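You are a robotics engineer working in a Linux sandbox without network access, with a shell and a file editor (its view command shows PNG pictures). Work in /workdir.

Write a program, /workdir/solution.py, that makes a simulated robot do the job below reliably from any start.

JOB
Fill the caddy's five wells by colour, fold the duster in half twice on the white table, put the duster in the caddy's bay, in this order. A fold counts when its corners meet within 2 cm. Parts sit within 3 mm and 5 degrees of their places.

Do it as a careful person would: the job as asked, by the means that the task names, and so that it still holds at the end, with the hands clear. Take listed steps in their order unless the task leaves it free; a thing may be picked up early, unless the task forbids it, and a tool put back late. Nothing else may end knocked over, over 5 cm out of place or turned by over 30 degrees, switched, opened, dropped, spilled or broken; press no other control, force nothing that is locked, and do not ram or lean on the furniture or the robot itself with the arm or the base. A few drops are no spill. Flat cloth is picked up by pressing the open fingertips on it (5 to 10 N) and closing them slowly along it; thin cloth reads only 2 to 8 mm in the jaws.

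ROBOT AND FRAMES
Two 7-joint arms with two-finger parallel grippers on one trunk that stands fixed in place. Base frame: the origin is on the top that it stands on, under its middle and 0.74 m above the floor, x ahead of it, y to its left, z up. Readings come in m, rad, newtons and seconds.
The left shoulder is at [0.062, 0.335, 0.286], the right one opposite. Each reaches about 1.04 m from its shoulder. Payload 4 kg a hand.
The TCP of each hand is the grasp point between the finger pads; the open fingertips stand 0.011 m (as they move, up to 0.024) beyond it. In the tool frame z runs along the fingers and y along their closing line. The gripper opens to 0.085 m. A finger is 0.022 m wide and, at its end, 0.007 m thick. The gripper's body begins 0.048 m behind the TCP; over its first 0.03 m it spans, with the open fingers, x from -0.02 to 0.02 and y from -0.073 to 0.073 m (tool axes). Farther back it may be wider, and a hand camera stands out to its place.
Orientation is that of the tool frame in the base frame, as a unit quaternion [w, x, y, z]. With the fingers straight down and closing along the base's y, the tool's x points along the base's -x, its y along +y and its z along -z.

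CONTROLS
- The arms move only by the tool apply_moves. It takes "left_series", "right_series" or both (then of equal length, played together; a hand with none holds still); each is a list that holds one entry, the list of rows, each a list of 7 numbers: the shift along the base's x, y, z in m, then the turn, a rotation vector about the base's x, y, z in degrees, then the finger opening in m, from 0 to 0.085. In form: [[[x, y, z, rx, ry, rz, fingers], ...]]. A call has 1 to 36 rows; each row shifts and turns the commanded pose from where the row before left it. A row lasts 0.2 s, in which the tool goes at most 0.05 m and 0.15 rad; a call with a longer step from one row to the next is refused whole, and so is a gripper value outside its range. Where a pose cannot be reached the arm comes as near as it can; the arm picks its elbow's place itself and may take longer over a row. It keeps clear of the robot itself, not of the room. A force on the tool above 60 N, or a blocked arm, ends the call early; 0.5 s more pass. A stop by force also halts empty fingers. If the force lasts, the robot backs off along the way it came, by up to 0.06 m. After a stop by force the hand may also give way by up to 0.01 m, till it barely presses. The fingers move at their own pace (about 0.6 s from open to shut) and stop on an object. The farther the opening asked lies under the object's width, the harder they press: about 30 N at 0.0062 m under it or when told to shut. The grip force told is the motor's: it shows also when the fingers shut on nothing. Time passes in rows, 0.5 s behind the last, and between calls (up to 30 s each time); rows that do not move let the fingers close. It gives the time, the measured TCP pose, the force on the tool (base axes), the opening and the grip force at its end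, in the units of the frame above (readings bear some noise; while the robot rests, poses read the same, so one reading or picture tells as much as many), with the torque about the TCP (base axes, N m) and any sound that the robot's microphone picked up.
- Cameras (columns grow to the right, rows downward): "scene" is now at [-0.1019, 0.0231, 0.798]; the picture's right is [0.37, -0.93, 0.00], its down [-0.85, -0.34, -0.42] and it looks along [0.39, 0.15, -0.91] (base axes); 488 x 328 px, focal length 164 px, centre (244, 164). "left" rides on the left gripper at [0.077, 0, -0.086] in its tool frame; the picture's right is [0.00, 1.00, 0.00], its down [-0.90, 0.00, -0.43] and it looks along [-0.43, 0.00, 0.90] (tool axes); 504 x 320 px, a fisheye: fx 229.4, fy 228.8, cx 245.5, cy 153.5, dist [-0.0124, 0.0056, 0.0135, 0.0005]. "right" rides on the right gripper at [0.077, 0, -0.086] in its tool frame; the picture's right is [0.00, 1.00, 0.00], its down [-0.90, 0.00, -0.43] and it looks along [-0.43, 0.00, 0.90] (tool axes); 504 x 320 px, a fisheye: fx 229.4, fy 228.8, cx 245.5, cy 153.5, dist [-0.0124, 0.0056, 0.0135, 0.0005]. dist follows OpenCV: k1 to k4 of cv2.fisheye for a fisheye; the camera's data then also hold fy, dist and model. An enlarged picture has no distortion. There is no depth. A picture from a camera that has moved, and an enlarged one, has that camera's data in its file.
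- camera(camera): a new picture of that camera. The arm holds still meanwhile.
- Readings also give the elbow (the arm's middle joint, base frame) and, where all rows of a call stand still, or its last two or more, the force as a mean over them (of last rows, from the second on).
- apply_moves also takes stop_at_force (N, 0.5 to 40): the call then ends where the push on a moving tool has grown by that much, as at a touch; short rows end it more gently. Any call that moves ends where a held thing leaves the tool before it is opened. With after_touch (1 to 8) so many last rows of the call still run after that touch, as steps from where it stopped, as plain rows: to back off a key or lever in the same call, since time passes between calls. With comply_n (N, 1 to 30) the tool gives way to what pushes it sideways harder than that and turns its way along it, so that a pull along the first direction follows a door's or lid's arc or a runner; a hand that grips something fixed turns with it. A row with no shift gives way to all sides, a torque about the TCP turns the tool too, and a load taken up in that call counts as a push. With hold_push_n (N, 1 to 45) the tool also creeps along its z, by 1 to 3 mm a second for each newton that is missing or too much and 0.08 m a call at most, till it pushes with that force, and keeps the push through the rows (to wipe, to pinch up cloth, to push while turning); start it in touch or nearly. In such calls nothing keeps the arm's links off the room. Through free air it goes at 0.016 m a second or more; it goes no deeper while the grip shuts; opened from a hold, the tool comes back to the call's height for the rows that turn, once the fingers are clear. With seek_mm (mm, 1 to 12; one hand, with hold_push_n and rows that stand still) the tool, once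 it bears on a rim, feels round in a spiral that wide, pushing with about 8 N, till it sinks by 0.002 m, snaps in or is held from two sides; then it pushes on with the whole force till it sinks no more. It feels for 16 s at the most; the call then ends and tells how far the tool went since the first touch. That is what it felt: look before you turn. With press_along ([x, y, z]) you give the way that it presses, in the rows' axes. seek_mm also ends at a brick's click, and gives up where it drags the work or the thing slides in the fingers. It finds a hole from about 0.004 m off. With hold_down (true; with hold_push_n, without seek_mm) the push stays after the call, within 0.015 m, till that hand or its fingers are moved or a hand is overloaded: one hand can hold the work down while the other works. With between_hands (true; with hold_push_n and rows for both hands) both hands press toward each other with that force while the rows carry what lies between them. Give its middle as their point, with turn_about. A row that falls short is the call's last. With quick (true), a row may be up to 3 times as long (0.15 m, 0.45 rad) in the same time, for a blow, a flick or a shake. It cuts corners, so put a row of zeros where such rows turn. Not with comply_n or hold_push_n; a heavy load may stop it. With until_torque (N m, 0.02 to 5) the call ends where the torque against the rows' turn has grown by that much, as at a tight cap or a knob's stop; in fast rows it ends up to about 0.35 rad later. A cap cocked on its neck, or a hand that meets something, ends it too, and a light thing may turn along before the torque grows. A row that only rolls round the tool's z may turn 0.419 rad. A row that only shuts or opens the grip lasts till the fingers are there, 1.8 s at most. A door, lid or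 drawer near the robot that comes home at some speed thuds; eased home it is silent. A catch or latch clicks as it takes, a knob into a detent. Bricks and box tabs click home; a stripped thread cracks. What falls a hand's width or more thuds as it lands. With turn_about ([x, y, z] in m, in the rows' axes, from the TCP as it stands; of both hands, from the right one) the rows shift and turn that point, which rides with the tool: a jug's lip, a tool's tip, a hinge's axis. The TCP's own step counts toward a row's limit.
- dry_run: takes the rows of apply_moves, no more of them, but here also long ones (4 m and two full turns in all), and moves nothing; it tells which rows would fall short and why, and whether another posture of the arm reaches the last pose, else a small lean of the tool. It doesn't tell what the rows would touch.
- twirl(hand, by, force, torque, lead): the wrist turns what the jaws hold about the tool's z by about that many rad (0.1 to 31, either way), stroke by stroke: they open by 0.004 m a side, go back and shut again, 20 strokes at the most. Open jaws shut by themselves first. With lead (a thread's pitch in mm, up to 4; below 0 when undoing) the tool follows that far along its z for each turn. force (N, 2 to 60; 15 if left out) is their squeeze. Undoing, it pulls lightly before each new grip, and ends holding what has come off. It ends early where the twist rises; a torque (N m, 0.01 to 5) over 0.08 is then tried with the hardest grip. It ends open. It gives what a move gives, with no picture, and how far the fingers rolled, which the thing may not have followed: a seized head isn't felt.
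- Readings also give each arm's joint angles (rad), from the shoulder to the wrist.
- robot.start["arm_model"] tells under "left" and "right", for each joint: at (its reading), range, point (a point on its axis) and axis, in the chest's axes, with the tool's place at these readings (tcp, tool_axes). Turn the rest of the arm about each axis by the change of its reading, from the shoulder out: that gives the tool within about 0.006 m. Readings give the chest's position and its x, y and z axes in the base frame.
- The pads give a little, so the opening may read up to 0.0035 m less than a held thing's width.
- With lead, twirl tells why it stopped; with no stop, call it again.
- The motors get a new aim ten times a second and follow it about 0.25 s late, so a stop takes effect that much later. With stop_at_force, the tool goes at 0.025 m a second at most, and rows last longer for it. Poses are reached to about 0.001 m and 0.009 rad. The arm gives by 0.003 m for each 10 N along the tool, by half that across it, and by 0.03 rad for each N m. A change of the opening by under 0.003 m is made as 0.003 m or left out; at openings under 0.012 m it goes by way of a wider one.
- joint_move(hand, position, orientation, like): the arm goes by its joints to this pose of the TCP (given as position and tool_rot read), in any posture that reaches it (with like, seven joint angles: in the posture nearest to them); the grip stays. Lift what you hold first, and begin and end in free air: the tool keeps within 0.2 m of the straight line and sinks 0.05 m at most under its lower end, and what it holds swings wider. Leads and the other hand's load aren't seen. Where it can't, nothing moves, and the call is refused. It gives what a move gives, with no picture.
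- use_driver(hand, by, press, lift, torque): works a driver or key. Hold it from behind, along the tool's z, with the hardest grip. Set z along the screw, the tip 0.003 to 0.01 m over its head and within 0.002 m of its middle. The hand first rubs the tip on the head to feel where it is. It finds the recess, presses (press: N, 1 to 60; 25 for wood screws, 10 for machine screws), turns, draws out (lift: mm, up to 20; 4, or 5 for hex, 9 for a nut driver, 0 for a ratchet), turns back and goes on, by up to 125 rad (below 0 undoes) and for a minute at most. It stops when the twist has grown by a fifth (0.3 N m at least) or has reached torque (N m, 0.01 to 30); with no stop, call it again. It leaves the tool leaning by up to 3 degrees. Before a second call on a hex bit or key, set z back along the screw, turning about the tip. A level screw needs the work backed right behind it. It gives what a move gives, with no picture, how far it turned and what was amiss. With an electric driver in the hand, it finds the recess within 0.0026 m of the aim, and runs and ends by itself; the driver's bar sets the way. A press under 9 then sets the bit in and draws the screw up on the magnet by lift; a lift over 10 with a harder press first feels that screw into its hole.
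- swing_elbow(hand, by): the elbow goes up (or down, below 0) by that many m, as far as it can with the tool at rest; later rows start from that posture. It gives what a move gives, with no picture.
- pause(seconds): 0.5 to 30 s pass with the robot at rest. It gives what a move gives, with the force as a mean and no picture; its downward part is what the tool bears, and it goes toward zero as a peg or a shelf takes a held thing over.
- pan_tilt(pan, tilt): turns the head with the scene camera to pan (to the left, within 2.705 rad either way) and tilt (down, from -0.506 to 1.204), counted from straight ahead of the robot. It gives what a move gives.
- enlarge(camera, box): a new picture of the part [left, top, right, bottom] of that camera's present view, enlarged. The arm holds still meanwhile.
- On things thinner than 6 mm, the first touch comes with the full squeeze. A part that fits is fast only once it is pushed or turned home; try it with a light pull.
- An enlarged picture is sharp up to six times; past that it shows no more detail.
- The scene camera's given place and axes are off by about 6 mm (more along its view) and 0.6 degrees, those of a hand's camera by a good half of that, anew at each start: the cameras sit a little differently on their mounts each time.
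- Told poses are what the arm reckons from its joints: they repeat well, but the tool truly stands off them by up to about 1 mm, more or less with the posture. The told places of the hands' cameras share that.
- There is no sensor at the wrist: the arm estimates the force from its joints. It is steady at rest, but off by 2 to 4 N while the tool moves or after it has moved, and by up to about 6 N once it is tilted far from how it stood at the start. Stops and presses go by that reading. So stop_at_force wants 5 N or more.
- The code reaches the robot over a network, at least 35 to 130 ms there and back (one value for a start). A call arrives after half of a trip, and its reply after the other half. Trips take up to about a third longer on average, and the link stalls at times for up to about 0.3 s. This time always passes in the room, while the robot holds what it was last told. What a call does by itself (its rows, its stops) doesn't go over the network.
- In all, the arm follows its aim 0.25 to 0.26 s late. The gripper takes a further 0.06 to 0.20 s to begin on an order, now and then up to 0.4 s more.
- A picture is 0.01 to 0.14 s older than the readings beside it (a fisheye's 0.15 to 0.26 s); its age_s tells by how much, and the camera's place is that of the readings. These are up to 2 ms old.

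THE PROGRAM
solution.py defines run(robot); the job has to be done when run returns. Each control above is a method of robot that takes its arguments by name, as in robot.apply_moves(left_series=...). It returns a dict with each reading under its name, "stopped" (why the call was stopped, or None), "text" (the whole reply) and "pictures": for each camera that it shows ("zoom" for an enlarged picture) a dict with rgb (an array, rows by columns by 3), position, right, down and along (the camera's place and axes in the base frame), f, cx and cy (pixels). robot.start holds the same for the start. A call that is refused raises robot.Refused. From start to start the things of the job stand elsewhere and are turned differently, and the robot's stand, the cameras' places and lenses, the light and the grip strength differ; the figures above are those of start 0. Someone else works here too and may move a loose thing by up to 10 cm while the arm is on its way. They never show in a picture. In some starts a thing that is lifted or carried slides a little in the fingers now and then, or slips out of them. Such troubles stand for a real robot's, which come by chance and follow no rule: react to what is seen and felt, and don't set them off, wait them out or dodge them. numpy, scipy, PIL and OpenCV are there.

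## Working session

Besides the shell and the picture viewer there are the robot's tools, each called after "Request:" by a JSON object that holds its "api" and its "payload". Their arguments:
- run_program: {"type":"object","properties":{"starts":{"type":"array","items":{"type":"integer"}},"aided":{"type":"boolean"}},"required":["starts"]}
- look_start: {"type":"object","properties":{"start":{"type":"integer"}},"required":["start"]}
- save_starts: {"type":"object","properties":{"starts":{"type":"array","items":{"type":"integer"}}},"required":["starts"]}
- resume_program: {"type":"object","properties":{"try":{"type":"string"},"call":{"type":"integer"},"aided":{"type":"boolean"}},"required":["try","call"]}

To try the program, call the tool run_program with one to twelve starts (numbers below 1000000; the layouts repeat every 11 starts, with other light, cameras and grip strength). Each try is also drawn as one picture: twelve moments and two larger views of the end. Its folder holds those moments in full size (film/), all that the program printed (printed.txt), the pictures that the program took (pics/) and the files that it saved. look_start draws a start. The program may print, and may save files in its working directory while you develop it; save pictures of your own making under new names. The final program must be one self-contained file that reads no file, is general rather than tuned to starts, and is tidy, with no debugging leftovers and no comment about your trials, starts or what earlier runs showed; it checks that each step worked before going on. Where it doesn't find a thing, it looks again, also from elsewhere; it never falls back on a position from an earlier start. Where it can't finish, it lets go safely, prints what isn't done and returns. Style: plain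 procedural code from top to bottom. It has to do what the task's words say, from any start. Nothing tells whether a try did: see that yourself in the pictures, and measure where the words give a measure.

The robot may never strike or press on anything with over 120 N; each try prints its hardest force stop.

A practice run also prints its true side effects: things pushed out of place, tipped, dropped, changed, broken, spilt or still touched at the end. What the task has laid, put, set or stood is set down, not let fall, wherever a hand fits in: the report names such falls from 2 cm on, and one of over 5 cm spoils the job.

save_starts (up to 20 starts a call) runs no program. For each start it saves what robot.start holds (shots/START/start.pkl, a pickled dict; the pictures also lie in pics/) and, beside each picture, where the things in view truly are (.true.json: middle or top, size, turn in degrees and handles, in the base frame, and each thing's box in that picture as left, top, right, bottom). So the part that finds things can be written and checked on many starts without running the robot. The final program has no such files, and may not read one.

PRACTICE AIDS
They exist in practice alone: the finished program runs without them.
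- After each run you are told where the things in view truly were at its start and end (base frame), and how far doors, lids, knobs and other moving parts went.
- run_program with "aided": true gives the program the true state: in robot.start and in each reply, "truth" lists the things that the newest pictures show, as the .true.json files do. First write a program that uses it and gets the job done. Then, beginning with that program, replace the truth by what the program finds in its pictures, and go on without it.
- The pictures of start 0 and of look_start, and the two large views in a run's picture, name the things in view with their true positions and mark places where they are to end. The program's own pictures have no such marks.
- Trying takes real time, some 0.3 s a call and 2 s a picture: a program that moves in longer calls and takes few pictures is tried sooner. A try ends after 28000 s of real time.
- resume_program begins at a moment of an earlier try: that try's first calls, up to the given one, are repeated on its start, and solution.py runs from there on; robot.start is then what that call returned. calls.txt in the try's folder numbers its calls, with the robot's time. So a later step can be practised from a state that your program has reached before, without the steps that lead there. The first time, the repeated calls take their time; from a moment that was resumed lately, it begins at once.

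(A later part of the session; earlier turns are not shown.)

```bash
cd /workdir && sed -n 228,345p src/i_fold.py
```

```text
    """Where, on the line through spot along out, a fingertip that points back along it just clears the table's edge."""
    brink, inland = min(S["edges"], key=lambda edge: out @ toward(edge[1]))
    room = 0.006 + 0.011 * abs(out @ toward(inland + 90)) - (brink - spot) @ toward(inland)
    return spot + out * room / max(-out @ toward(inland), 0.1)


def clear_at_brink(hand, poses):
    """Whether the hand can take the poses, clear of things and, but for its fingers, of the table."""
    centres, radii = balls_at(poses)
    gaps = np.hypot(np.maximum(beyond_edges(centres), 0), np.maximum(centres[..., 2], 0)) - radii
    return gaps[:, 6:].min() > 0.004 and fits(hand, poses, obstacles(duster=False), 0.05)


def face_grips(edge, out, bite, least_tilt):
    """The ways to take by its faces, about bite deep, cloth whose edge stands out over the table's toward out."""
    spot = at_brink(edge, out)
    if beyond_edges(spot + 0.01 * out) - beyond_edges(spot) < 0.007 or not -0.004 < (edge - spot) @ out - bite < 0.009:
        return
    for tilt, lean, hand, turn in itertools.product(range(55, least_tilt - 1, -10), (0, -15, 15), (S["near"], other(S["near"])), (90, -90)):
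        yaw = wound(hand, edgewise(spot, 0, heading(out) + turn, lean, out, 0, 0))[3]
        dip = min(0.036 - OPEN * np.sin(np.radians(tilt)), -0.022)
        reach = [edgewise(spot + off * out, z, yaw, lean, out, tilt, OPEN)
                 for off, z in ((bite + 0.012, 0.05), (bite + 0.012, dip), (0.014, dip), (0, dip + 0.008), (0, 0.002))]
        if posture(hand, np.array(reach))[2].min() > 0.05 and clear_at_brink(hand, through(reach[0], reach[1:])):
            shut = np.array([edgewise(spot, 0.002, yaw, lean, out, tilt, opening) for opening in (*np.linspace(0.07, 0.014, 7), 0)])
            if clear_at_brink(hand, shut):
                yield {"hand": hand, "spot": spot, "out": out, "yaw": yaw, "lean": lean, "tilt": tilt, "reach": reach, "shut": shut}


def take_by_faces(seen, grip):
    """Makes the grip at the table's edge, if the duster still lies as seen; tells whether the jaws hold it."""
    hand = grip["hand"]
    park(other(hand))
    if not (travel(hand, grip["reach"][0]) and unmoved(seen)):
        return False
    if move(hand, *grip["reach"][1:], step=0.025):
        peek("under", hand)
        play({hand: grip["shut"]})
        rest(1.0)
        trace("taken", width(hand))
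        peek("taken", hand)
        if holding(hand):
            return True
    move(hand, changed(S["aim"][hand], opening=OPEN), *grip["reach"][1::-1], step=0.025)
    return False


def slide_to_brink(seen, corners, table_edge, edges, suits):
    """Slides the duster until one of its edges (place, way out, bite) stands over the table's and its corners suit.

    Gives where its corners then ought to be, or None if there is no way.
    """
    (brink, inland), goals = table_edge, []
    for (edge, out, bite), aside, slant in itertools.product(edges, np.arange(-0.2, 0.21, 0.01), (0, -12, 12, -25, 25)):
        turn = wrap(inland + slant + 180 - heading(out))
        spot = at_brink(brink + aside * left_of(toward(inland)), turned(out, turn))
        goals.append((spot + turned(corners.mean(0) - edge + bite * out, turn), turn, 0.004 * abs(slant)))
    return slide(seen, corners, goals, suits)


def ends_of_strip(corners):
    """The two ends of the doubled duster, each as the place to hold it, the way out and the bite."""
    ends = 0.58 * corners[[2, 3]] + 0.42 * corners[[1, 0]]
    return [(ends[k], unit(ends[k] - ends[1 - k]), END_BITE) for k in (0, 1)]


def over_the_fold(grip, corners):
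    """The stops by which the grip lays its end of the doubled duster, which lies at corners, on the other one."""
    near, far = corners[[2, 3]][::1 - 2 * grip["end"]]
    out = unit(near - far)
    start, goal = (corner + grip["inside"] * left_of(out) + bite * out for corner, bite in ((near, -END_BITE), (far, END_BITE)))
    turn = wrap(heading(corners[1] - corners[2]) + heading(corners[0] - corners[3]) - heading(out) - heading(grip["out"]) - 180)
    scale = np.linalg.norm(goal - start) / 0.266
    return [edgewise(start + share * (goal - start), z * scale, grip["yaw"] + share * turn, grip["lean"], turned(grip["out"], share * turn),
                     np.clip(tilt, -grip["ahead"], grip["tilt"]), opening) for share, z, tilt, opening in OVER_THE_FOLD]


def drawn_back(pose):
    return changed(pose, -0.04 * axes_of(pose)[:, 2])


def plan_second_fold(corners, least_tilt=45):
    """The grip at the table's edge by which one end of the doubled duster can be laid on the other, or None."""
    for k, end in enumerate(ends_of_strip(corners)):
        for ahead, grip in itertools.product(range(55, least_tilt - 11, -10), face_grips(*end, least_tilt)):
            grip = dict(grip, end=k, ahead=ahead, inside=(grip["spot"] - corners[2 + k]) @ left_of(end[1]))
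            stops = over_the_fold(grip, corners)
            if clear_at_brink(grip["hand"], through(grip["shut"][-1], stops + [drawn_back(stops[-1])])):
                return grip
    return None


def slide_strip(seen, corners):
    return slide_to_brink(seen, corners, S["edges"][-1], ends_of_strip(corners), lambda tips: plan_second_fold(tips, 55))


def second_fold(corners, grip):
    """Lays one end of the doubled duster on the other, watching how far the lower half is dragged along.

    Gives the way that its back then faces and which of the back's corners is the closed one, or None.
    """
    hand, out = grip["hand"], grip["out"]
    trace("fold", 2)
    trace("second", hand, grip["spot"], out, grip["tilt"], grip["lean"], grip["ahead"])
    if not (move(hand, *over_the_fold(grip, corners)[:5], step=0.015) and holding(hand)):
        return None
    stops = over_the_fold(grip, dragged(corners, out))
    if not (move(hand, *stops[5:-1], step=0.012) and holding(hand)):
        return None
    glance("over")
    move(hand, *stops[-1:] * 3, drawn_back(stops[-1]), step=0.012)
    return out, int((corners[0] - corners[3]) @ left_of(out) > 0)


def neat(seen, way, folds):
    """The corners of the duster, its back facing way, if it lies neatly folded that many times; else None."""
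    corners = folded_corners(seen, way)
    if corners is None:
```

```bash
cd /workdir && cat src/a_head.py src/c_see.py src/z_run.py
```

```text
"""Fill the caddy's wells by colour, spread and fold the duster, lay it in the caddy's bay."""
import collections
import itertools

import cv2
import numpy as np
from scipy import ndimage, optimize
from scipy.spatial.distance import cdist
from scipy.spatial.transform import Rotation

HANDS = ("left", "right")
OPEN = 0.085
UP = np.array([0.0, 0.0, 1.0])

# What the program knows at the moment: the robot, its last readings and what it has seen.
S = {}


class Stuck(Exception):
    """A step that cannot be finished."""


def unit(v):
    v = np.asarray(v, float)
    return v / (np.linalg.norm(v) + 1e-12)


def wrap(deg):
    return (deg + 180.0) % 360.0 - 180.0


def heading(v):
    return np.degrees(np.arctan2(v[1], v[0]))


def toward(deg):
    return np.array([np.cos(np.radians(deg)), np.sin(np.radians(deg))])


def left_of(way):
    return np.array([-way[1], way[0]])


def turned(points, turn):
    return points @ np.array([toward(turn), toward(turn + 90)])


def at(xy, z):
    return np.array([xy[0], xy[1], z], float)


def other(hand):
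    return HANDS[1 - HANDS.index(hand)]


# ---------------------------------------------------------------- cameras and colours

HUES = {"purple": 262, "yellow": 49, "green": 130, "red": 0, "blue": 220, "orange": 25}
HUE_SPREAD = {"purple": 22, "yellow": 12, "green": 35, "red": 12, "blue": 18, "orange": 14}


def camera_pose(pic):
    """Place and axes (rows: right, down, along) of a picture's camera, with its mount's correction."""
    axes = np.array([pic["right"], pic["down"], pic["along"]], float)
    fix = S["mount"][pic["camera"]]
    return pic["position"] + fix[:3] @ axes, Rotation.from_rotvec(fix[3:]).as_matrix() @ axes


def bend(pic, theta):
    k = pic["dist"]
    t2 = theta * theta
    return theta * (1 + t2 * (k[0] + t2 * (k[1] + t2 * (k[2] + t2 * k[3]))))


def project(pic, points):
    """Pixels (column, row) of points given in the base frame."""
    place, axes = pic["pose"]
    c = (np.asarray(points, float) - place) @ axes.T
    if pic.get("model") == "fisheye":
        r = np.hypot(c[..., 0], c[..., 1]) + 1e-12
        scale = bend(pic, np.minimum(np.arctan2(r, c[..., 2]), 1.5)) / r
    else:
        scale = 1 / np.maximum(c[..., 2], 1e-6)
    return c[..., :2] * scale[..., None] * [pic["f"], pic.get("fy", pic["f"])] + pic["middle"]


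def rays(pic, pixels):
    """Unit directions in the base frame of the lines of sight through pixels."""
    m = (np.asarray(pixels, float) - pic["middle"]) / [pic["f"], pic.get("fy", pic["f"])]
    r = np.linalg.norm(m, axis=-1) + 1e-12
    theta = np.arctan(r)
    if pic.get("model") == "fisheye":
        theta = r.copy()
        for _ in range(6):
            theta = theta * r / bend(pic, theta)
    d = np.concatenate([m * (np.sin(theta) / r)[..., None], np.cos(theta)[..., None]], axis=-1)
    return d @ pic["pose"][1]


def on_level(pic, pixels, z):
    """Where the lines of sight through pixels meet the level z."""
    d, place = rays(pic, pixels), pic["pose"][0]
    return place + d * ((z - place[2]) / np.minimum(d[..., 2], -1e-3))[..., None]


def sample(image, pixels, outside=0.0):
    return ndimage.map_coordinates(image, [pixels[..., 1], pixels[..., 0]], order=1, cval=outside)


def prepare(pic, camera):
    """Adds to a picture its corrected pose and its white-balanced hue, saturation and value."""
    pic = dict(pic, camera=camera, middle=np.array([pic["cx"], pic["cy"]]) - 0.5)
    pic["pose"] = camera_pose(pic)
    rgb = cv2.GaussianBlur(pic["rgb"].astype(np.float32), (0, 0), 0.6) + 1
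    top = rgb.max(2)
    pale = 1 - rgb.min(2) / top < 0.25
    if camera not in S["white"] and pale.sum() > 500:
        white = np.median(rgb[pale & (top >= np.percentile(top[pale], 60))], axis=0)
        S["white"][camera] = white / white.mean()
    pic["balanced"] = (rgb / S["white"].get(camera, 1.0) / 255).astype(np.float32)
    pic["hsv"] = cv2.cvtColor(pic["balanced"], cv2.COLOR_RGB2HSV)
    return pic


def colour_map(pic, colour):
    """How much each pixel is of the colour, from 0 to 1."""
    if colour not in pic:
        h, s, v = np.moveaxis(pic["hsv"], 2, 0)
        near = np.clip(2.5 * (1.2 - np.abs(wrap(h - HUES[colour])) / HUE_SPREAD[colour]), 0, 1)
        pale = {"orange": 0.42, "yellow": 0.3, "green": 0.1}.get(colour, 0.17)
        dark = 0.14 if colour == "yellow" else 0.06
        pic[colour] = near * np.clip((s - pale) / 0.17, 0, 1) * np.clip((v - dark) / 0.06, 0, 1)
    return pic[colour]


def look(camera, points=None):
    """A new picture; with points, an enlarged one of the part of the view that holds them."""
    if points is None:
        return prepare(S["robot"].camera(camera=camera)["pictures"][camera], camera)
    lens = S["lens"][camera]
    place, axes = camera_pose(lens)
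    if camera != "scene":
        turn = measured_axes(camera) @ lens["tool"].T
        place, axes = S["now"][camera + "_position"] + turn @ (place - lens["tcp"]), axes @ turn.T
    pixels = project(dict(lens, pose=(place, axes)), np.reshape(points, (-1, 3)))
    size = np.array(lens["rgb"].shape[1::-1])
    low, high = np.clip(pixels.min(0), 0, size - 40), np.clip(pixels.max(0), 40, size)
    middle, half = (low + high) / 2, np.maximum(high - low, 40) / 2
    box = np.concatenate([np.maximum(middle - half, 0), np.minimum(middle + half, size)])
    reply = S["robot"].enlarge(camera=camera, box=[int(round(edge)) for edge in box])
    return prepare(reply["pictures"]["zoom"], camera)


def around(xy, reach, low=0.0, high=0.0):
    """Points on the rims of an upright cylinder."""
    ring = np.asarray(xy)[:2] + reach * toward(np.arange(0, 360, 15)).T
    return np.array([at(p, z) for z in (low, high) for p in ring])


def from_above(pic, image, places, z=0.0, outside=0.0):
    """What image shows at places (an array of x, y) on the level z."""
    points = np.concatenate([places, np.full(places.shape[:-1] + (1,), z)], axis=-1)
    return sample(image, project(pic, points), outside)


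def square(middle, reach, cell):
    steps = np.arange(-reach, reach + cell / 2, cell)
    return np.dstack(np.meshgrid(middle[0] + steps, middle[1] + steps, indexing="ij"))


def climb(score, start, steps):
    """The parameters near start at which score is highest."""
    start, steps = np.asarray(start, float), np.asarray(steps, float)
    simplex = np.vstack([np.zeros(len(start)), np.eye(len(start))])
    best = optimize.minimize(lambda u: -score(start + u * steps), simplex[0], method="Nelder-Mead",
                             options={"initial_simplex": simplex, "xatol": 0.02, "fatol": 1e-3})
    return start + best.x * steps, -best.fun


def calibrate(camera, sightings):
    """Corrects a camera's mount from sightings (picture, pixel, key, z, place or None)."""
    keys = sorted({key for _, _, key, _, place in sightings if place is None})
    first = [next(on_level(p, pixel, z)[:2] for p, pixel, k, z, _ in sightings if k == key) for key in keys]
    prior = np.array([0.006] * 3 + [0.01] * 3) * (1.0 if camera == "scene" else 0.6)

    def misses(u):
        S["mount"][camera] = u[:6]
        out = [u[:6] / prior]
        for pic, pixel, key, z, place in sightings:
            pic["pose"] = camera_pose(pic)
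            place = u[6:].reshape(-1, 2)[keys.index(key)] if place is None else place
            out.append((on_level(pic, pixel, z)[:2] - place) / 0.0007)
        return np.concatenate(out)

    start = np.concatenate([S["mount"][camera]] + first)
    best = optimize.least_squares(misses, start, loss="soft_l1" if keys else "cauchy", f_scale=3.0, x_scale=0.001).x
    misses(best)
    return dict(zip(keys, best[6:].reshape(-1, 2)))


def view(hand, target, away, slant, turns):
    """Brings the hand's camera to look at target, slant off the vertical, from the first turn that fits."""
    outward = heading(np.asarray(target[:2]) - S["shoulder"][hand][:2])
    for turn in turns:
        pose = make_pose((0, 0), 0, outward + turn, slant - 18.0)
        eye = target + away * at(toward(pose[3]) * np.sin(np.radians(slant)), np.cos(np.radians(slant)))
        pose[:3] = eye - axes_of(pose) @ [0.077, 0, -0.086]
        pose = wound(hand, pose)
        if fits(hand, pose, obstacles(), gap=0.02):
            park(other(hand))
            if travel(hand, pose):
                rest()
                return True
    return False


# ---------------------------------------------------------------- the job

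def begin(robot):
    start = robot.start
    S.clear()
    S.update(robot=robot, now=start, aim={}, shoulder={}, lens={}, white={}, wells={}, loose={}, filled=set(),
             mount={camera: np.zeros(6) for camera in HANDS + ("scene",)},
             tall=np.zeros((0, 4)), heap=np.zeros((0, 4)), wall=True, edge=0.58)
    S["ruled out"] = []
    for hand in HANDS:
        joints = np.array(start["arm_model"][hand]["point"]) + start["chest position"]
        S["shoulder"][hand] = at(joints[0], joints[1, 2])
        S["aim"][hand] = make_pose((0, 0), 0, 0)
        resync(hand)
        S["lens"][hand] = prepare(start["pictures"][hand], hand)
        S["lens"][hand].update(tcp=np.array(start[hand + "_position"]), tool=measured_axes(hand))
    S["white"].clear()


def look_round():
    """Parks the arms and finds the table, the caddy and the parts."""
    for hand in HANDS:
        draw_in(hand)
        if abs(S["now"][hand + "_joint angles"][2]) > 0.5:
            unwind(hand)
        park(hand)
    S["now"] = S["robot"].pan_tilt(pan=0.0, tilt=1.2)
    S["lens"]["scene"] = look("scene")
    table = look("scene", [[x, y, 0] for x in (-0.2, 0.8) for y in (-0.75, 0.75)])
    survey_table(table)
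    locate_caddy()
    trace("wells", S["wells"])
    calibrate_on_wells()
    trace("wells", S["wells"], S["mount"][S["near"]])
    survey(PARTS)
    find_open_edges(table, calibrate_on_parts())


def let_go_safely():
    """Sets down what the hands still hold and draws them in."""
    rest()
    for hand in HANDS:
        if holding(hand):
            move(hand, changed(S["aim"][hand], z=0.025), step=0.005, stop_at_force=8)
            let_go(hand, opening=width(hand) + 0.014)
        draw_in(hand)


def run(robot):
    begin(robot)
    try:
        look_round()
        fill_wells()
        park(S["near"])
        dump("wells")
        fold_duster()
    except (Stuck, robot.Refused) as trouble:
        steps = [f"the {part['colour']} well is not filled" for part in PARTS if part["colour"] not in S["filled"]]
        print(f"Not done: {', '.join(steps + ['the duster is not folded in the bay'])}. Why: {trouble}")
        let_go_safely()
```

```bash
cd /workdir && cat src/b_arm.py
```

```text
# ---------------------------------------------------------------- arms
# A pose is [x, y, z, yaw, lean, side, opening]: the camera's side of the tool faces the heading
# yaw, the wrist leans that way by lean and sideways by side (degrees). Yaw is not wrapped, so that
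# it also tells how the wrist is wound.

UPPER_ARM, FOREARM, WRIST_TO_TCP = 0.421, 0.314, 0.3095
CELL = 0.01
MAP_X, MAP_Y = np.arange(-0.3, 0.85, CELL), np.arange(-0.95, 0.96, CELL)
MAP = np.dstack(np.meshgrid(MAP_X, MAP_Y, indexing="ij"))
POST = [([0.01, 0, 0], [0.01, 0, 0.09], 0.05), ([0, 0, 0.1], [-0.08, 0, 0.7], 0.035)]


def make_pose(xy, z, yaw, lean=0.0, side=0.0, opening=OPEN):
    return np.array([xy[0], xy[1], z, yaw, lean, side, opening], float)


def changed(pose, shift=(0, 0, 0), z=None, opening=None):
    new = pose.copy()
    new[:len(shift)] += shift
    if z is not None:
        new[2] = z
    if opening is not None:
        new[6] = opening
    return new


def axes_of(pose):
    return Rotation.from_euler("ZYX", pose[..., 3:6], degrees=True).as_matrix() * [1.0, -1.0, -1.0]


def tipping(way, angle):
    """The turn that tips an upright tool so that its wrist leads along way."""
    return Rotation.from_rotvec(np.cross(UP, at(way, 0)) * np.radians(angle)).as_matrix()


def oriented(pose, axes):
    """The pose with the tool's axes replaced, its yaw wound as before."""
    yaw, lean, side = Rotation.from_matrix(axes * [1, -1, -1]).as_euler("ZYX", degrees=True)
    return make_pose(pose, pose[2], pose[3] + wrap(yaw - pose[3]), lean, side, pose[6])


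def wrist_of(pose):
    return pose[..., :3] - WRIST_TO_TCP * axes_of(pose)[..., 2]


def bearing(hand, pose):
    """Heading of the wrist as seen from the shoulder."""
    return heading(wrist_of(pose) - S["shoulder"][hand])


def wound(hand, pose):
    """The same pose with the yaw at which the wrist is wound least."""
    new = pose.copy()
    new[3] = bearing(hand, pose) + wrap(pose[3] - bearing(hand, pose))
    return new


def measured_axes(hand):
    w, x, y, z = S["now"][hand + "_tool_rot"]
    return Rotation.from_quat([x, y, z, w]).as_matrix()


def measured(hand):
    """The pose that the readings give, with the opening last asked."""
    pose = oriented(S["aim"][hand], measured_axes(hand))
    pose[:3] = S["now"][hand + "_position"]
    return pose


def resync(hand):
    """Takes the aim from the readings and the winding from the last joint."""
    pose = measured(hand)
    roll = np.degrees(S["now"][hand + "_joint angles"][6]) * (-1 if hand == "left" else 1)
    expected = bearing(hand, pose) + roll
    pose[3] = expected + wrap(pose[3] - expected)
    S["aim"][hand] = pose


def posture(hand, poses):
    """Elbow, wrist and the room left to the joint limits (below 0: out of reach), elbow up."""
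    poses = np.atleast_2d(poses)
    shoulder, axes, wrist = S["shoulder"][hand], axes_of(poses), wrist_of(poses)
    span = wrist - shoulder
    length, flat = np.linalg.norm(span, axis=1), np.hypot(span[:, 0], span[:, 1])
    cosine = (UPPER_ARM ** 2 + length ** 2 - FOREARM ** 2) / (2 * UPPER_ARM * length)
    rise = np.arctan2(span[:, 2], flat) + np.arccos(np.clip(cosine, -1, 1))
    out = span * [1, 1, 0] / flat[:, None]
    elbow = shoulder + UPPER_ARM * (out * np.cos(rise)[:, None] + UP * np.sin(rise)[:, None])
    forearm = (wrist - elbow) / FOREARM
    bent = np.arccos(np.clip(np.sum(forearm * axes[:, :, 2], axis=1), -1, 1))
    hinge = np.cross(forearm, axes[:, :, 2])
    outward = np.cross(axes[:, :, 2], hinge)
    roll = np.degrees(np.arctan2(np.sum(outward * axes[:, :, 1], axis=1), np.sum(outward * axes[:, :, 0], axis=1)))
    nominal = poses[:, 3] - heading(span.T)
    roll = np.radians(nominal + wrap(roll - nominal))
    room = np.min([(length - 0.255) * 5, (0.715 - length) * 5, (flat - 0.12) * 5, 1.97 - bent, bent - 0.2,
                   2.85 - np.abs(roll)], axis=0)
    return elbow, wrist, room


def tool_balls(opening):
    """Balls (x, y, z, radius in the tool frame) that cover the fingers, the gripper and its camera."""
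    finger, knuckle = opening / 2 + 0.004, 0.035 + opening * 0.25
    balls = [(0, s * finger, z, 0.011) for s in (-1, 1) for z in (0.012, -0.005)]
    balls += [(0, s * (finger + 0.008), -0.028, 0.015) for s in (-1, 1)]
    balls += [(0, s * knuckle, z, 0.02) for s in (-1, 0, 1) for z in (-0.068, -0.09)]
    balls += [(0.08, s * 0.012, -0.098, 0.024) for s in (-1, 1)] + [(0.05, 0, -0.13, 0.03)]
    balls += [(0, 0, z, 0.045) for z in (-0.12, -0.17, -0.22, -0.27, -0.31)]
    return np.array(balls)


def to_segment(points, a, b):
    a, b = np.asarray(a, float), np.asarray(b, float)
    along = np.sum((points - a) * (b - a), axis=-1) / (np.sum((b - a) ** 2, axis=-1) + 1e-12)
    return np.linalg.norm(points - a - np.clip(along, 0, 1)[..., None] * (b - a), axis=-1)


def balls_at(poses, load=0.0):
    """The tool's balls at poses; load is how far something in the jaws hangs below the TCP."""
    poses = np.atleast_2d(poses)
    balls = tool_balls(poses[:, 6].max())
    centres = poses[:, None, :3] + np.einsum("nij,kj->nki", axes_of(poses), balls[:, :3])
    radii = balls[:, 3]
    if load:
        centres = np.concatenate([centres, poses[:, None, :3] - UP * (load - 0.02)], axis=1)
        radii = np.append(radii, 0.02)
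    return centres, radii


def gap_to_robot(hand, poses, load=0.0):
    """For each pose, the arm's gap to the post, the arms' feet and its own upper arm."""
    centres, radii = balls_at(poses, load)
    elbow, wrist, _ = posture(hand, poses)
    shoulder = S["shoulder"][hand]
    parts = POST + [(s * [1, 1, 0], s, 0.052) for s in S["shoulder"].values()]
    gaps = [(to_segment(centres, a, b) - r - radii).min(1) for a, b, r in parts]
    gaps.append((to_segment(centres, shoulder, elbow[:, None]) - 0.05 - radii).min(1))
    links = np.concatenate([np.linspace(elbow, wrist, 6), np.linspace(elbow, shoulder, 6)])
    gaps += [to_segment(links, a, b).min(0) - r - 0.05 for a, b, r in POST]
    return np.min(gaps, axis=0)


def arm_balls(hand, poses):
    """Balls that cover the whole arm at each of the poses."""
    centres, radii = balls_at(poses)
    elbow, wrist, _ = posture(hand, poses)
    links = np.concatenate([np.linspace(elbow, wrist, 6), np.linspace(elbow, S["shoulder"][hand], 7)])
    return np.concatenate([centres, links.transpose(1, 0, 2)], axis=1), np.append(radii, [0.05] * 13)


def gap_to_crossing(left, right):
    """How far the places of the left and the right hand are from where one arm would lie across the other."""
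    return 0.4 * np.radians(np.maximum(*(heading((left - shoulder).T) - heading((right - shoulder).T) for shoulder in S["shoulder"].values())))


def gap_between(poses):
    """The gap between the two arms, for each of the poses of both."""
    (a, a_radii), (b, b_radii) = (arm_balls(hand, poses[hand]) for hand in HANDS)
    gaps = (np.linalg.norm(a[:, :, None] - b[:, None], axis=3) - a_radii[:, None] - b_radii).min((1, 2))
    return np.minimum(gaps, gap_to_crossing(*(wrist_of(poses[hand]) for hand in HANDS)))


def gaps_crosswise(poses):
    """The gap between the two arms, for each pose of the left one (rows) with each of the right one."""
    (a, a_radii), (b, b_radii) = (arm_balls(hand, poses[hand]) for hand in HANDS)
    apart = cdist(a.reshape(-1, 3), b.reshape(-1, 3)).reshape(a.shape[:2] + b.shape[:2])
    return ((apart - a_radii[:, None, None]).min(1) - b_radii).min(2)


def beside_things(poses, things, load):
    """The tool's balls, the things (x, y, radius, height) near them and the level gaps between them."""
    centres, radii = balls_at(poses, load)
    flat = centres[..., :2].reshape(-1, 2)
    things = np.vstack([things, [9, 9, 0, 0]])
    near = np.all((things[:, :2] > flat.min(0) - 0.12) & (things[:, :2] < flat.max(0) + 0.12), axis=1)
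    things = things[near | (things[:, 0] == 9)]
    beside = np.hypot(centres[:, :, None, 0] - things[:, 0], centres[:, :, None, 1] - things[:, 1]) - things[:, 2]
    return centres, radii, things, np.maximum(beside, 0)


def gap_to_things(poses, things, load=0.0):
    """Least gap between the tool at poses and things."""
    centres, radii, things, beside = beside_things(poses, things, load)
    return (np.hypot(beside, np.maximum(centres[:, :, None, 2] - things[:, 3], 0)) - radii[:, None]).min()


def gap_to_table(poses):
    """For each pose, the least height over the table of the gripper's body, its camera and the wrist."""
    centres, radii = balls_at(poses)
    return (centres[:, 6:, 2] - radii[6:]).min(1)


def lowest_clear(poses, things, load, margins):
    """For each pose, the lowest z at which the tool passes over the things with the margin."""
    centres, radii, things, beside = beside_things(poses, things, load)
    over = (radii[None, :, None] + margins[:, None, None]) ** 2 - beside ** 2
    needed = np.where(over > 0, things[:, 3] + np.sqrt(np.maximum(over, 0)), -1).max(2)
    return (needed - centres[..., 2]).max(1) + poses[:, 2]


def fits(hand, poses, things, room=0.02, gap=0.01):
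    """Whether the arm reaches all the poses without touching anything."""
    return (posture(hand, poses)[2].min() > room and gap_to_robot(hand, poses).min() > gap
            and gap_to_things(poses, things) > gap)


def line(start, end, step=0.04, turn=7.5):
    """Poses a row apart from start (left out) to end; the opening is set at once."""
    angle = np.degrees(Rotation.from_matrix(axes_of(start).T @ axes_of(end)).magnitude())
    angle = max(angle, np.abs(end - start)[3:6].max())
    count = max(1, int(np.ceil(max(np.linalg.norm((end - start)[:3]) / step, angle / turn) - 1e-6)))
    poses = np.linspace(start, end, count + 1)[1:]
    poses[:, 6] = end[6]
    return poses


def through(start, stops, step=0.04):
    stops = [start] + list(stops)
    return np.concatenate([line(a, b, step) for a, b in zip(stops, stops[1:])])


def together(start, stops, step=0.02):
    """Poses a row apart for the hands in stops, which reach each stop at the same time."""
    paths = {hand: [] for hand in stops[0]}
    for stop in stops:
        count = max(len(line(start[hand], stop[hand], step)) for hand in paths)
        for hand in paths:
            paths[hand].append(np.linspace(changed(start[hand], opening=stop[hand][6]), stop[hand], count + 1)[1:])
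        start = stop
    return {hand: np.concatenate(parts) for hand, parts in paths.items()}


def paced(poses, step, turn=0.135):
    """The way through poses (the first one left out), cut into rows of equal effort."""
    axes = axes_of(poses)
    turns = Rotation.from_matrix(axes[1:] @ axes[:-1].transpose(0, 2, 1)).magnitude()
    effort = np.maximum(np.linalg.norm(np.diff(poses[:, :3], axis=0), axis=1) / step, turns / turn)
    effort = np.concatenate([[0], np.cumsum(effort + 1e-9)])
    marks = np.linspace(0, effort[-1], int(np.ceil(effort[-1])) + 1)[1:]
    rows = np.array([np.interp(marks, effort, column) for column in poses.T]).T
    rows[:, 6] = poses[-1, 6]
    return rows


def rows_of(start, poses):
    chain = np.vstack([start, poses])
    axes = axes_of(chain)
    turns = Rotation.from_matrix(axes[1:] @ axes[:-1].transpose(0, 2, 1)).as_rotvec(degrees=True)
    return np.hstack([np.diff(chain[:, :3], axis=0), turns, np.clip(chain[1:, 6:], 0, OPEN)]).tolist()


def series_of(paths, rows):
    return {hand + "_series": [rows_of(S["aim"][hand], poses[rows])] for hand, poses in paths.items()}


def padded(paths):
    """The paths made equally long by waiting at their ends, and that length."""
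    count = max(len(poses) for poses in paths.values())
    return {hand: np.vstack([poses] + [poses[-1]] * (count - len(poses))) for hand, poses in paths.items()}, count


def in_reach(paths):
    """Asks the robot whether the hands can follow the paths from where they stand."""
    paths, count = padded(paths)
    try:
        reply = S["robot"].dry_run(**series_of(paths, np.round(np.linspace(0, count - 1, min(count, 36))).astype(int)))
    except S["robot"].Refused:
        return False
    return "fall short" not in reply["text"]


def play(paths, **options):
    """Plays the poses of one or both hands; tells whether they got to the end."""
    paths, count = padded(paths)
    for part in np.array_split(np.arange(count), -(-count // 36)):
        S["now"] = S["robot"].apply_moves(**series_of(paths, part), **options)
        arrived = not S["now"]["stopped"]
        for hand, poses in paths.items():
            S["aim"][hand] = poses[part[-1]].copy()
            off = np.abs(measured(hand) - S["aim"][hand])
            missed = off[:3].max() > 0.008 or off[3:6].max() > 3
            if S["now"]["stopped"] or missed or "hold_push_n" in options:
                S["aim"][hand] = measured(hand)
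            arrived = arrived and not missed
        if not arrived:
            return False
    return True


def move(hand, *stops, step=0.04, **options):
    return play({hand: through(S["aim"][hand], stops, step)}, **options)


def move_together(*stops, step=0.02, **options):
    return play(together(S["aim"], stops, step), **options)


def grip(hand, opening):
    return move(hand, changed(S["aim"][hand], opening=opening))


def width(hand):
    return S["now"][hand + "_width"]


def rest(seconds=0.5):
    S["now"] = S["robot"].pause(seconds=seconds)


def route(hand, start, goal, shape, things, load, least):
    """A clear way round the shoulder, as low as may be, or None; shape bends it and twists the tool."""
    shoulder = S["shoulder"][hand][:2]
    a, b = start[:2] - shoulder, goal[:2] - shoulder
    t = np.linspace(0, 1, 31)
    bump = np.sin(np.pi * t)
    radius = np.linalg.norm(a) * (1 - t) + np.linalg.norm(b) * t + bump * (shape[0] * (1 - t) + shape[1] * t)
    poses = np.linspace(start, goal, len(t))
    poses[:, :2] = shoulder + radius[:, None] * toward(heading(a) * (1 - t) + heading(b) * t).T
    poses[:, 3] += bump * shape[2]
    poses[:, 6] = max(start[6], goal[6], width(hand))
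    ease = np.minimum(1, 5 * bump)
    if S["wall"]:
        centres, radii = balls_at(poses)
        poses[1:-1, 0] -= np.maximum((centres[..., 0] + radii).max(1) + 0.005 + 0.019 * ease - S["edge"], 0)[1:-1]
    z = np.maximum(lowest_clear(poses, things, load, 0.003 + 0.019 * ease), least)
    z[[0, -1]] = np.maximum(z[[0, -1]], [start[2], goal[2]])
    run = np.concatenate([[0], np.cumsum(np.linalg.norm(np.diff(poses[:, :2], axis=0), axis=1))])
    for _ in range(12):
        poses[:, 2] = (ndimage.maximum_filter1d(z, 3) - np.abs(run[:, None] - run) * (1.0 if load else 0.4)).max(1)
        if poses[:, 2].max() > 0.5:
            return None
        tight = (posture(hand, poses)[2] < 0.03 * ease - 0.03) | (gap_to_robot(hand, poses, load) < 0.022 * ease - 0.01)
        if not tight[1:-1].any():
            apart = gap_between({hand: poses, other(hand): S["aim"][other(hand)]}) > 0.025 * ease - 0.01
            return np.vstack([start, poses, goal]) if apart[1:-1].all() else None
        z = np.where(tight, poses[:, 2] + 0.025, z)
    return None


def travel(hand, goal, load=0.0, least=0.1, step=0.042, things=None):
    """Takes the hand to goal by a clear way; a load is kept low over open table. Tells if it got there."""
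    start = S["aim"][hand]
    things = obstacles() if things is None else things
    far = np.linalg.norm(goal[:2] - start[:2]) > 0.1
    bends = (0.0, -0.14, -0.07, 0.07, 0.14) if load and far else (0.0,)
    ways = []
    for shapes in (itertools.product(bends, bends, (0, -50, 50) if load and far else (0,)),
                   ((b, b, twist) for b in (0.0, -0.08, 0.08, 0.16) for twist in (0, -45, 45))):
        for shape in shapes:
            poses = route(hand, start, goal, shape, things, load, least)
            if poses is not None:
                poses = paced(poses, step, 0.1 if load else 0.135)
                ways.append((len(poses) + (drop_risk(poses, load) if load else 0), poses))
        if ways and (load or min(way[1][:, 2].max() for way in ways) < max(start[2], goal[2]) + 0.08):
            break
    for _, poses in sorted(ways, key=lambda way: way[0])[:5]:
        if in_reach({hand: poses}):
            return play({hand: poses})
    return False


def travel_together(goals, least, things):
    """Takes the hands to their goals, at the same time where their ways allow it. Tells if they got there."""
    def way(hand, bend, wait):
        poses = route(hand, S["aim"][hand], goals[hand], (bend, bend, 0), things, 0.0, least)
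        return None if poses is None else np.vstack([S["aim"][hand]] * wait + [paced(poses, 0.042)])

    for waits in ((0, 0), (10, 0), (0, 10)) if len(goals) == 2 else ():
        for bends in sorted(itertools.product((0, -0.1, 0.1), repeat=2), key=lambda bends: np.abs(bends).sum()):
            ways = {hand: way(hand, bend, wait) for hand, bend, wait in zip(goals, bends, waits)}
            if all(poses is not None for poses in ways.values()) and gap_between(padded(ways)[0]).min() > 0.008 and in_reach(ways):
                return play(ways)
    left_over = [hand for hand, goal in goals.items() if not travel(hand, goal, least=least, things=things)]
    return all(travel(hand, goals[hand], least=least, things=things) for hand in left_over)


def parked(hand):
    s = 1 if hand == "left" else -1
    return make_pose(S["shoulder"][hand][:2] + 0.3 * toward(60 * s), 0.38, 75 * s, -10, opening=S["aim"][hand][6])


def draw_in(hand):
    """Lifts the hand and draws it in before its shoulder, where the arm has room to swing."""
    now, shoulder = S["aim"][hand], S["shoulder"][hand][:2]
    move(hand, changed(now, z=max(now[2], 0.33)))
    move(hand, make_pose(shoulder + 0.36 * toward(np.clip(heading(now[:2] - shoulder), -35, 35)), 0.39, now[3], opening=now[6]))


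def unwind(hand):
    """Parks the arm by its joints, elbow up and wrist unwound; tells whether that could be done."""
    goal, s = parked(hand), -1 if hand == "left" else 1
    x, y, z, w = Rotation.from_matrix(axes_of(goal)).as_quat()
    first = s * np.radians(bearing(hand, goal))
    try:
        S["now"] = S["robot"].joint_move(hand=hand, position=goal[:3].tolist(), orientation=[w, x, y, z],
                                         like=[first, 0.2, 0, 1.5, 0, 1.4, s * np.radians(goal[3]) - first])
    except S["robot"].Refused:
        return False
    resync(hand)
    return True


def raise_elbow(hand):
    """Swings the elbow up again where it has wandered off to the side."""
    if np.linalg.norm(posture(hand, S["aim"][hand])[0][0] - S["now"][hand + "_elbow"]) > 0.06:
        trace("elbow", hand, posture(hand, S["aim"][hand])[0][0], S["now"][hand + "_elbow"])
        try:
            S["now"] = S["robot"].swing_elbow(hand=hand, by=0.3)
        except S["robot"].Refused:
            pass


def park(*hands):
    """Takes the hands up and aside, out of the head camera's view of the table's middle."""
    def away():
        return [hand for hand in hands if np.abs(S["aim"][hand] - parked(hand))[:3].max() > 0.01]

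    for hand in away():
        raise_elbow(hand)
    travel_together({hand: parked(hand) for hand in away()}, 0.14, obstacles())
    for hand in away():
        trace("hard to park", hand, S["aim"][hand])
        draw_in(hand)
    for hand in away():
        if not travel(hand, parked(hand)) and not unwind(hand):
            raise Stuck(f"the {hand} arm can't get out of the way")
    for hand in hands:
        joints = S["now"][hand + "_joint angles"]
        if not -0.35 < joints[1] < 0.1 or abs(joints[4]) > 1:
            trace("unwind", hand, joints, unwind(hand), S["now"][hand + "_joint angles"])
```

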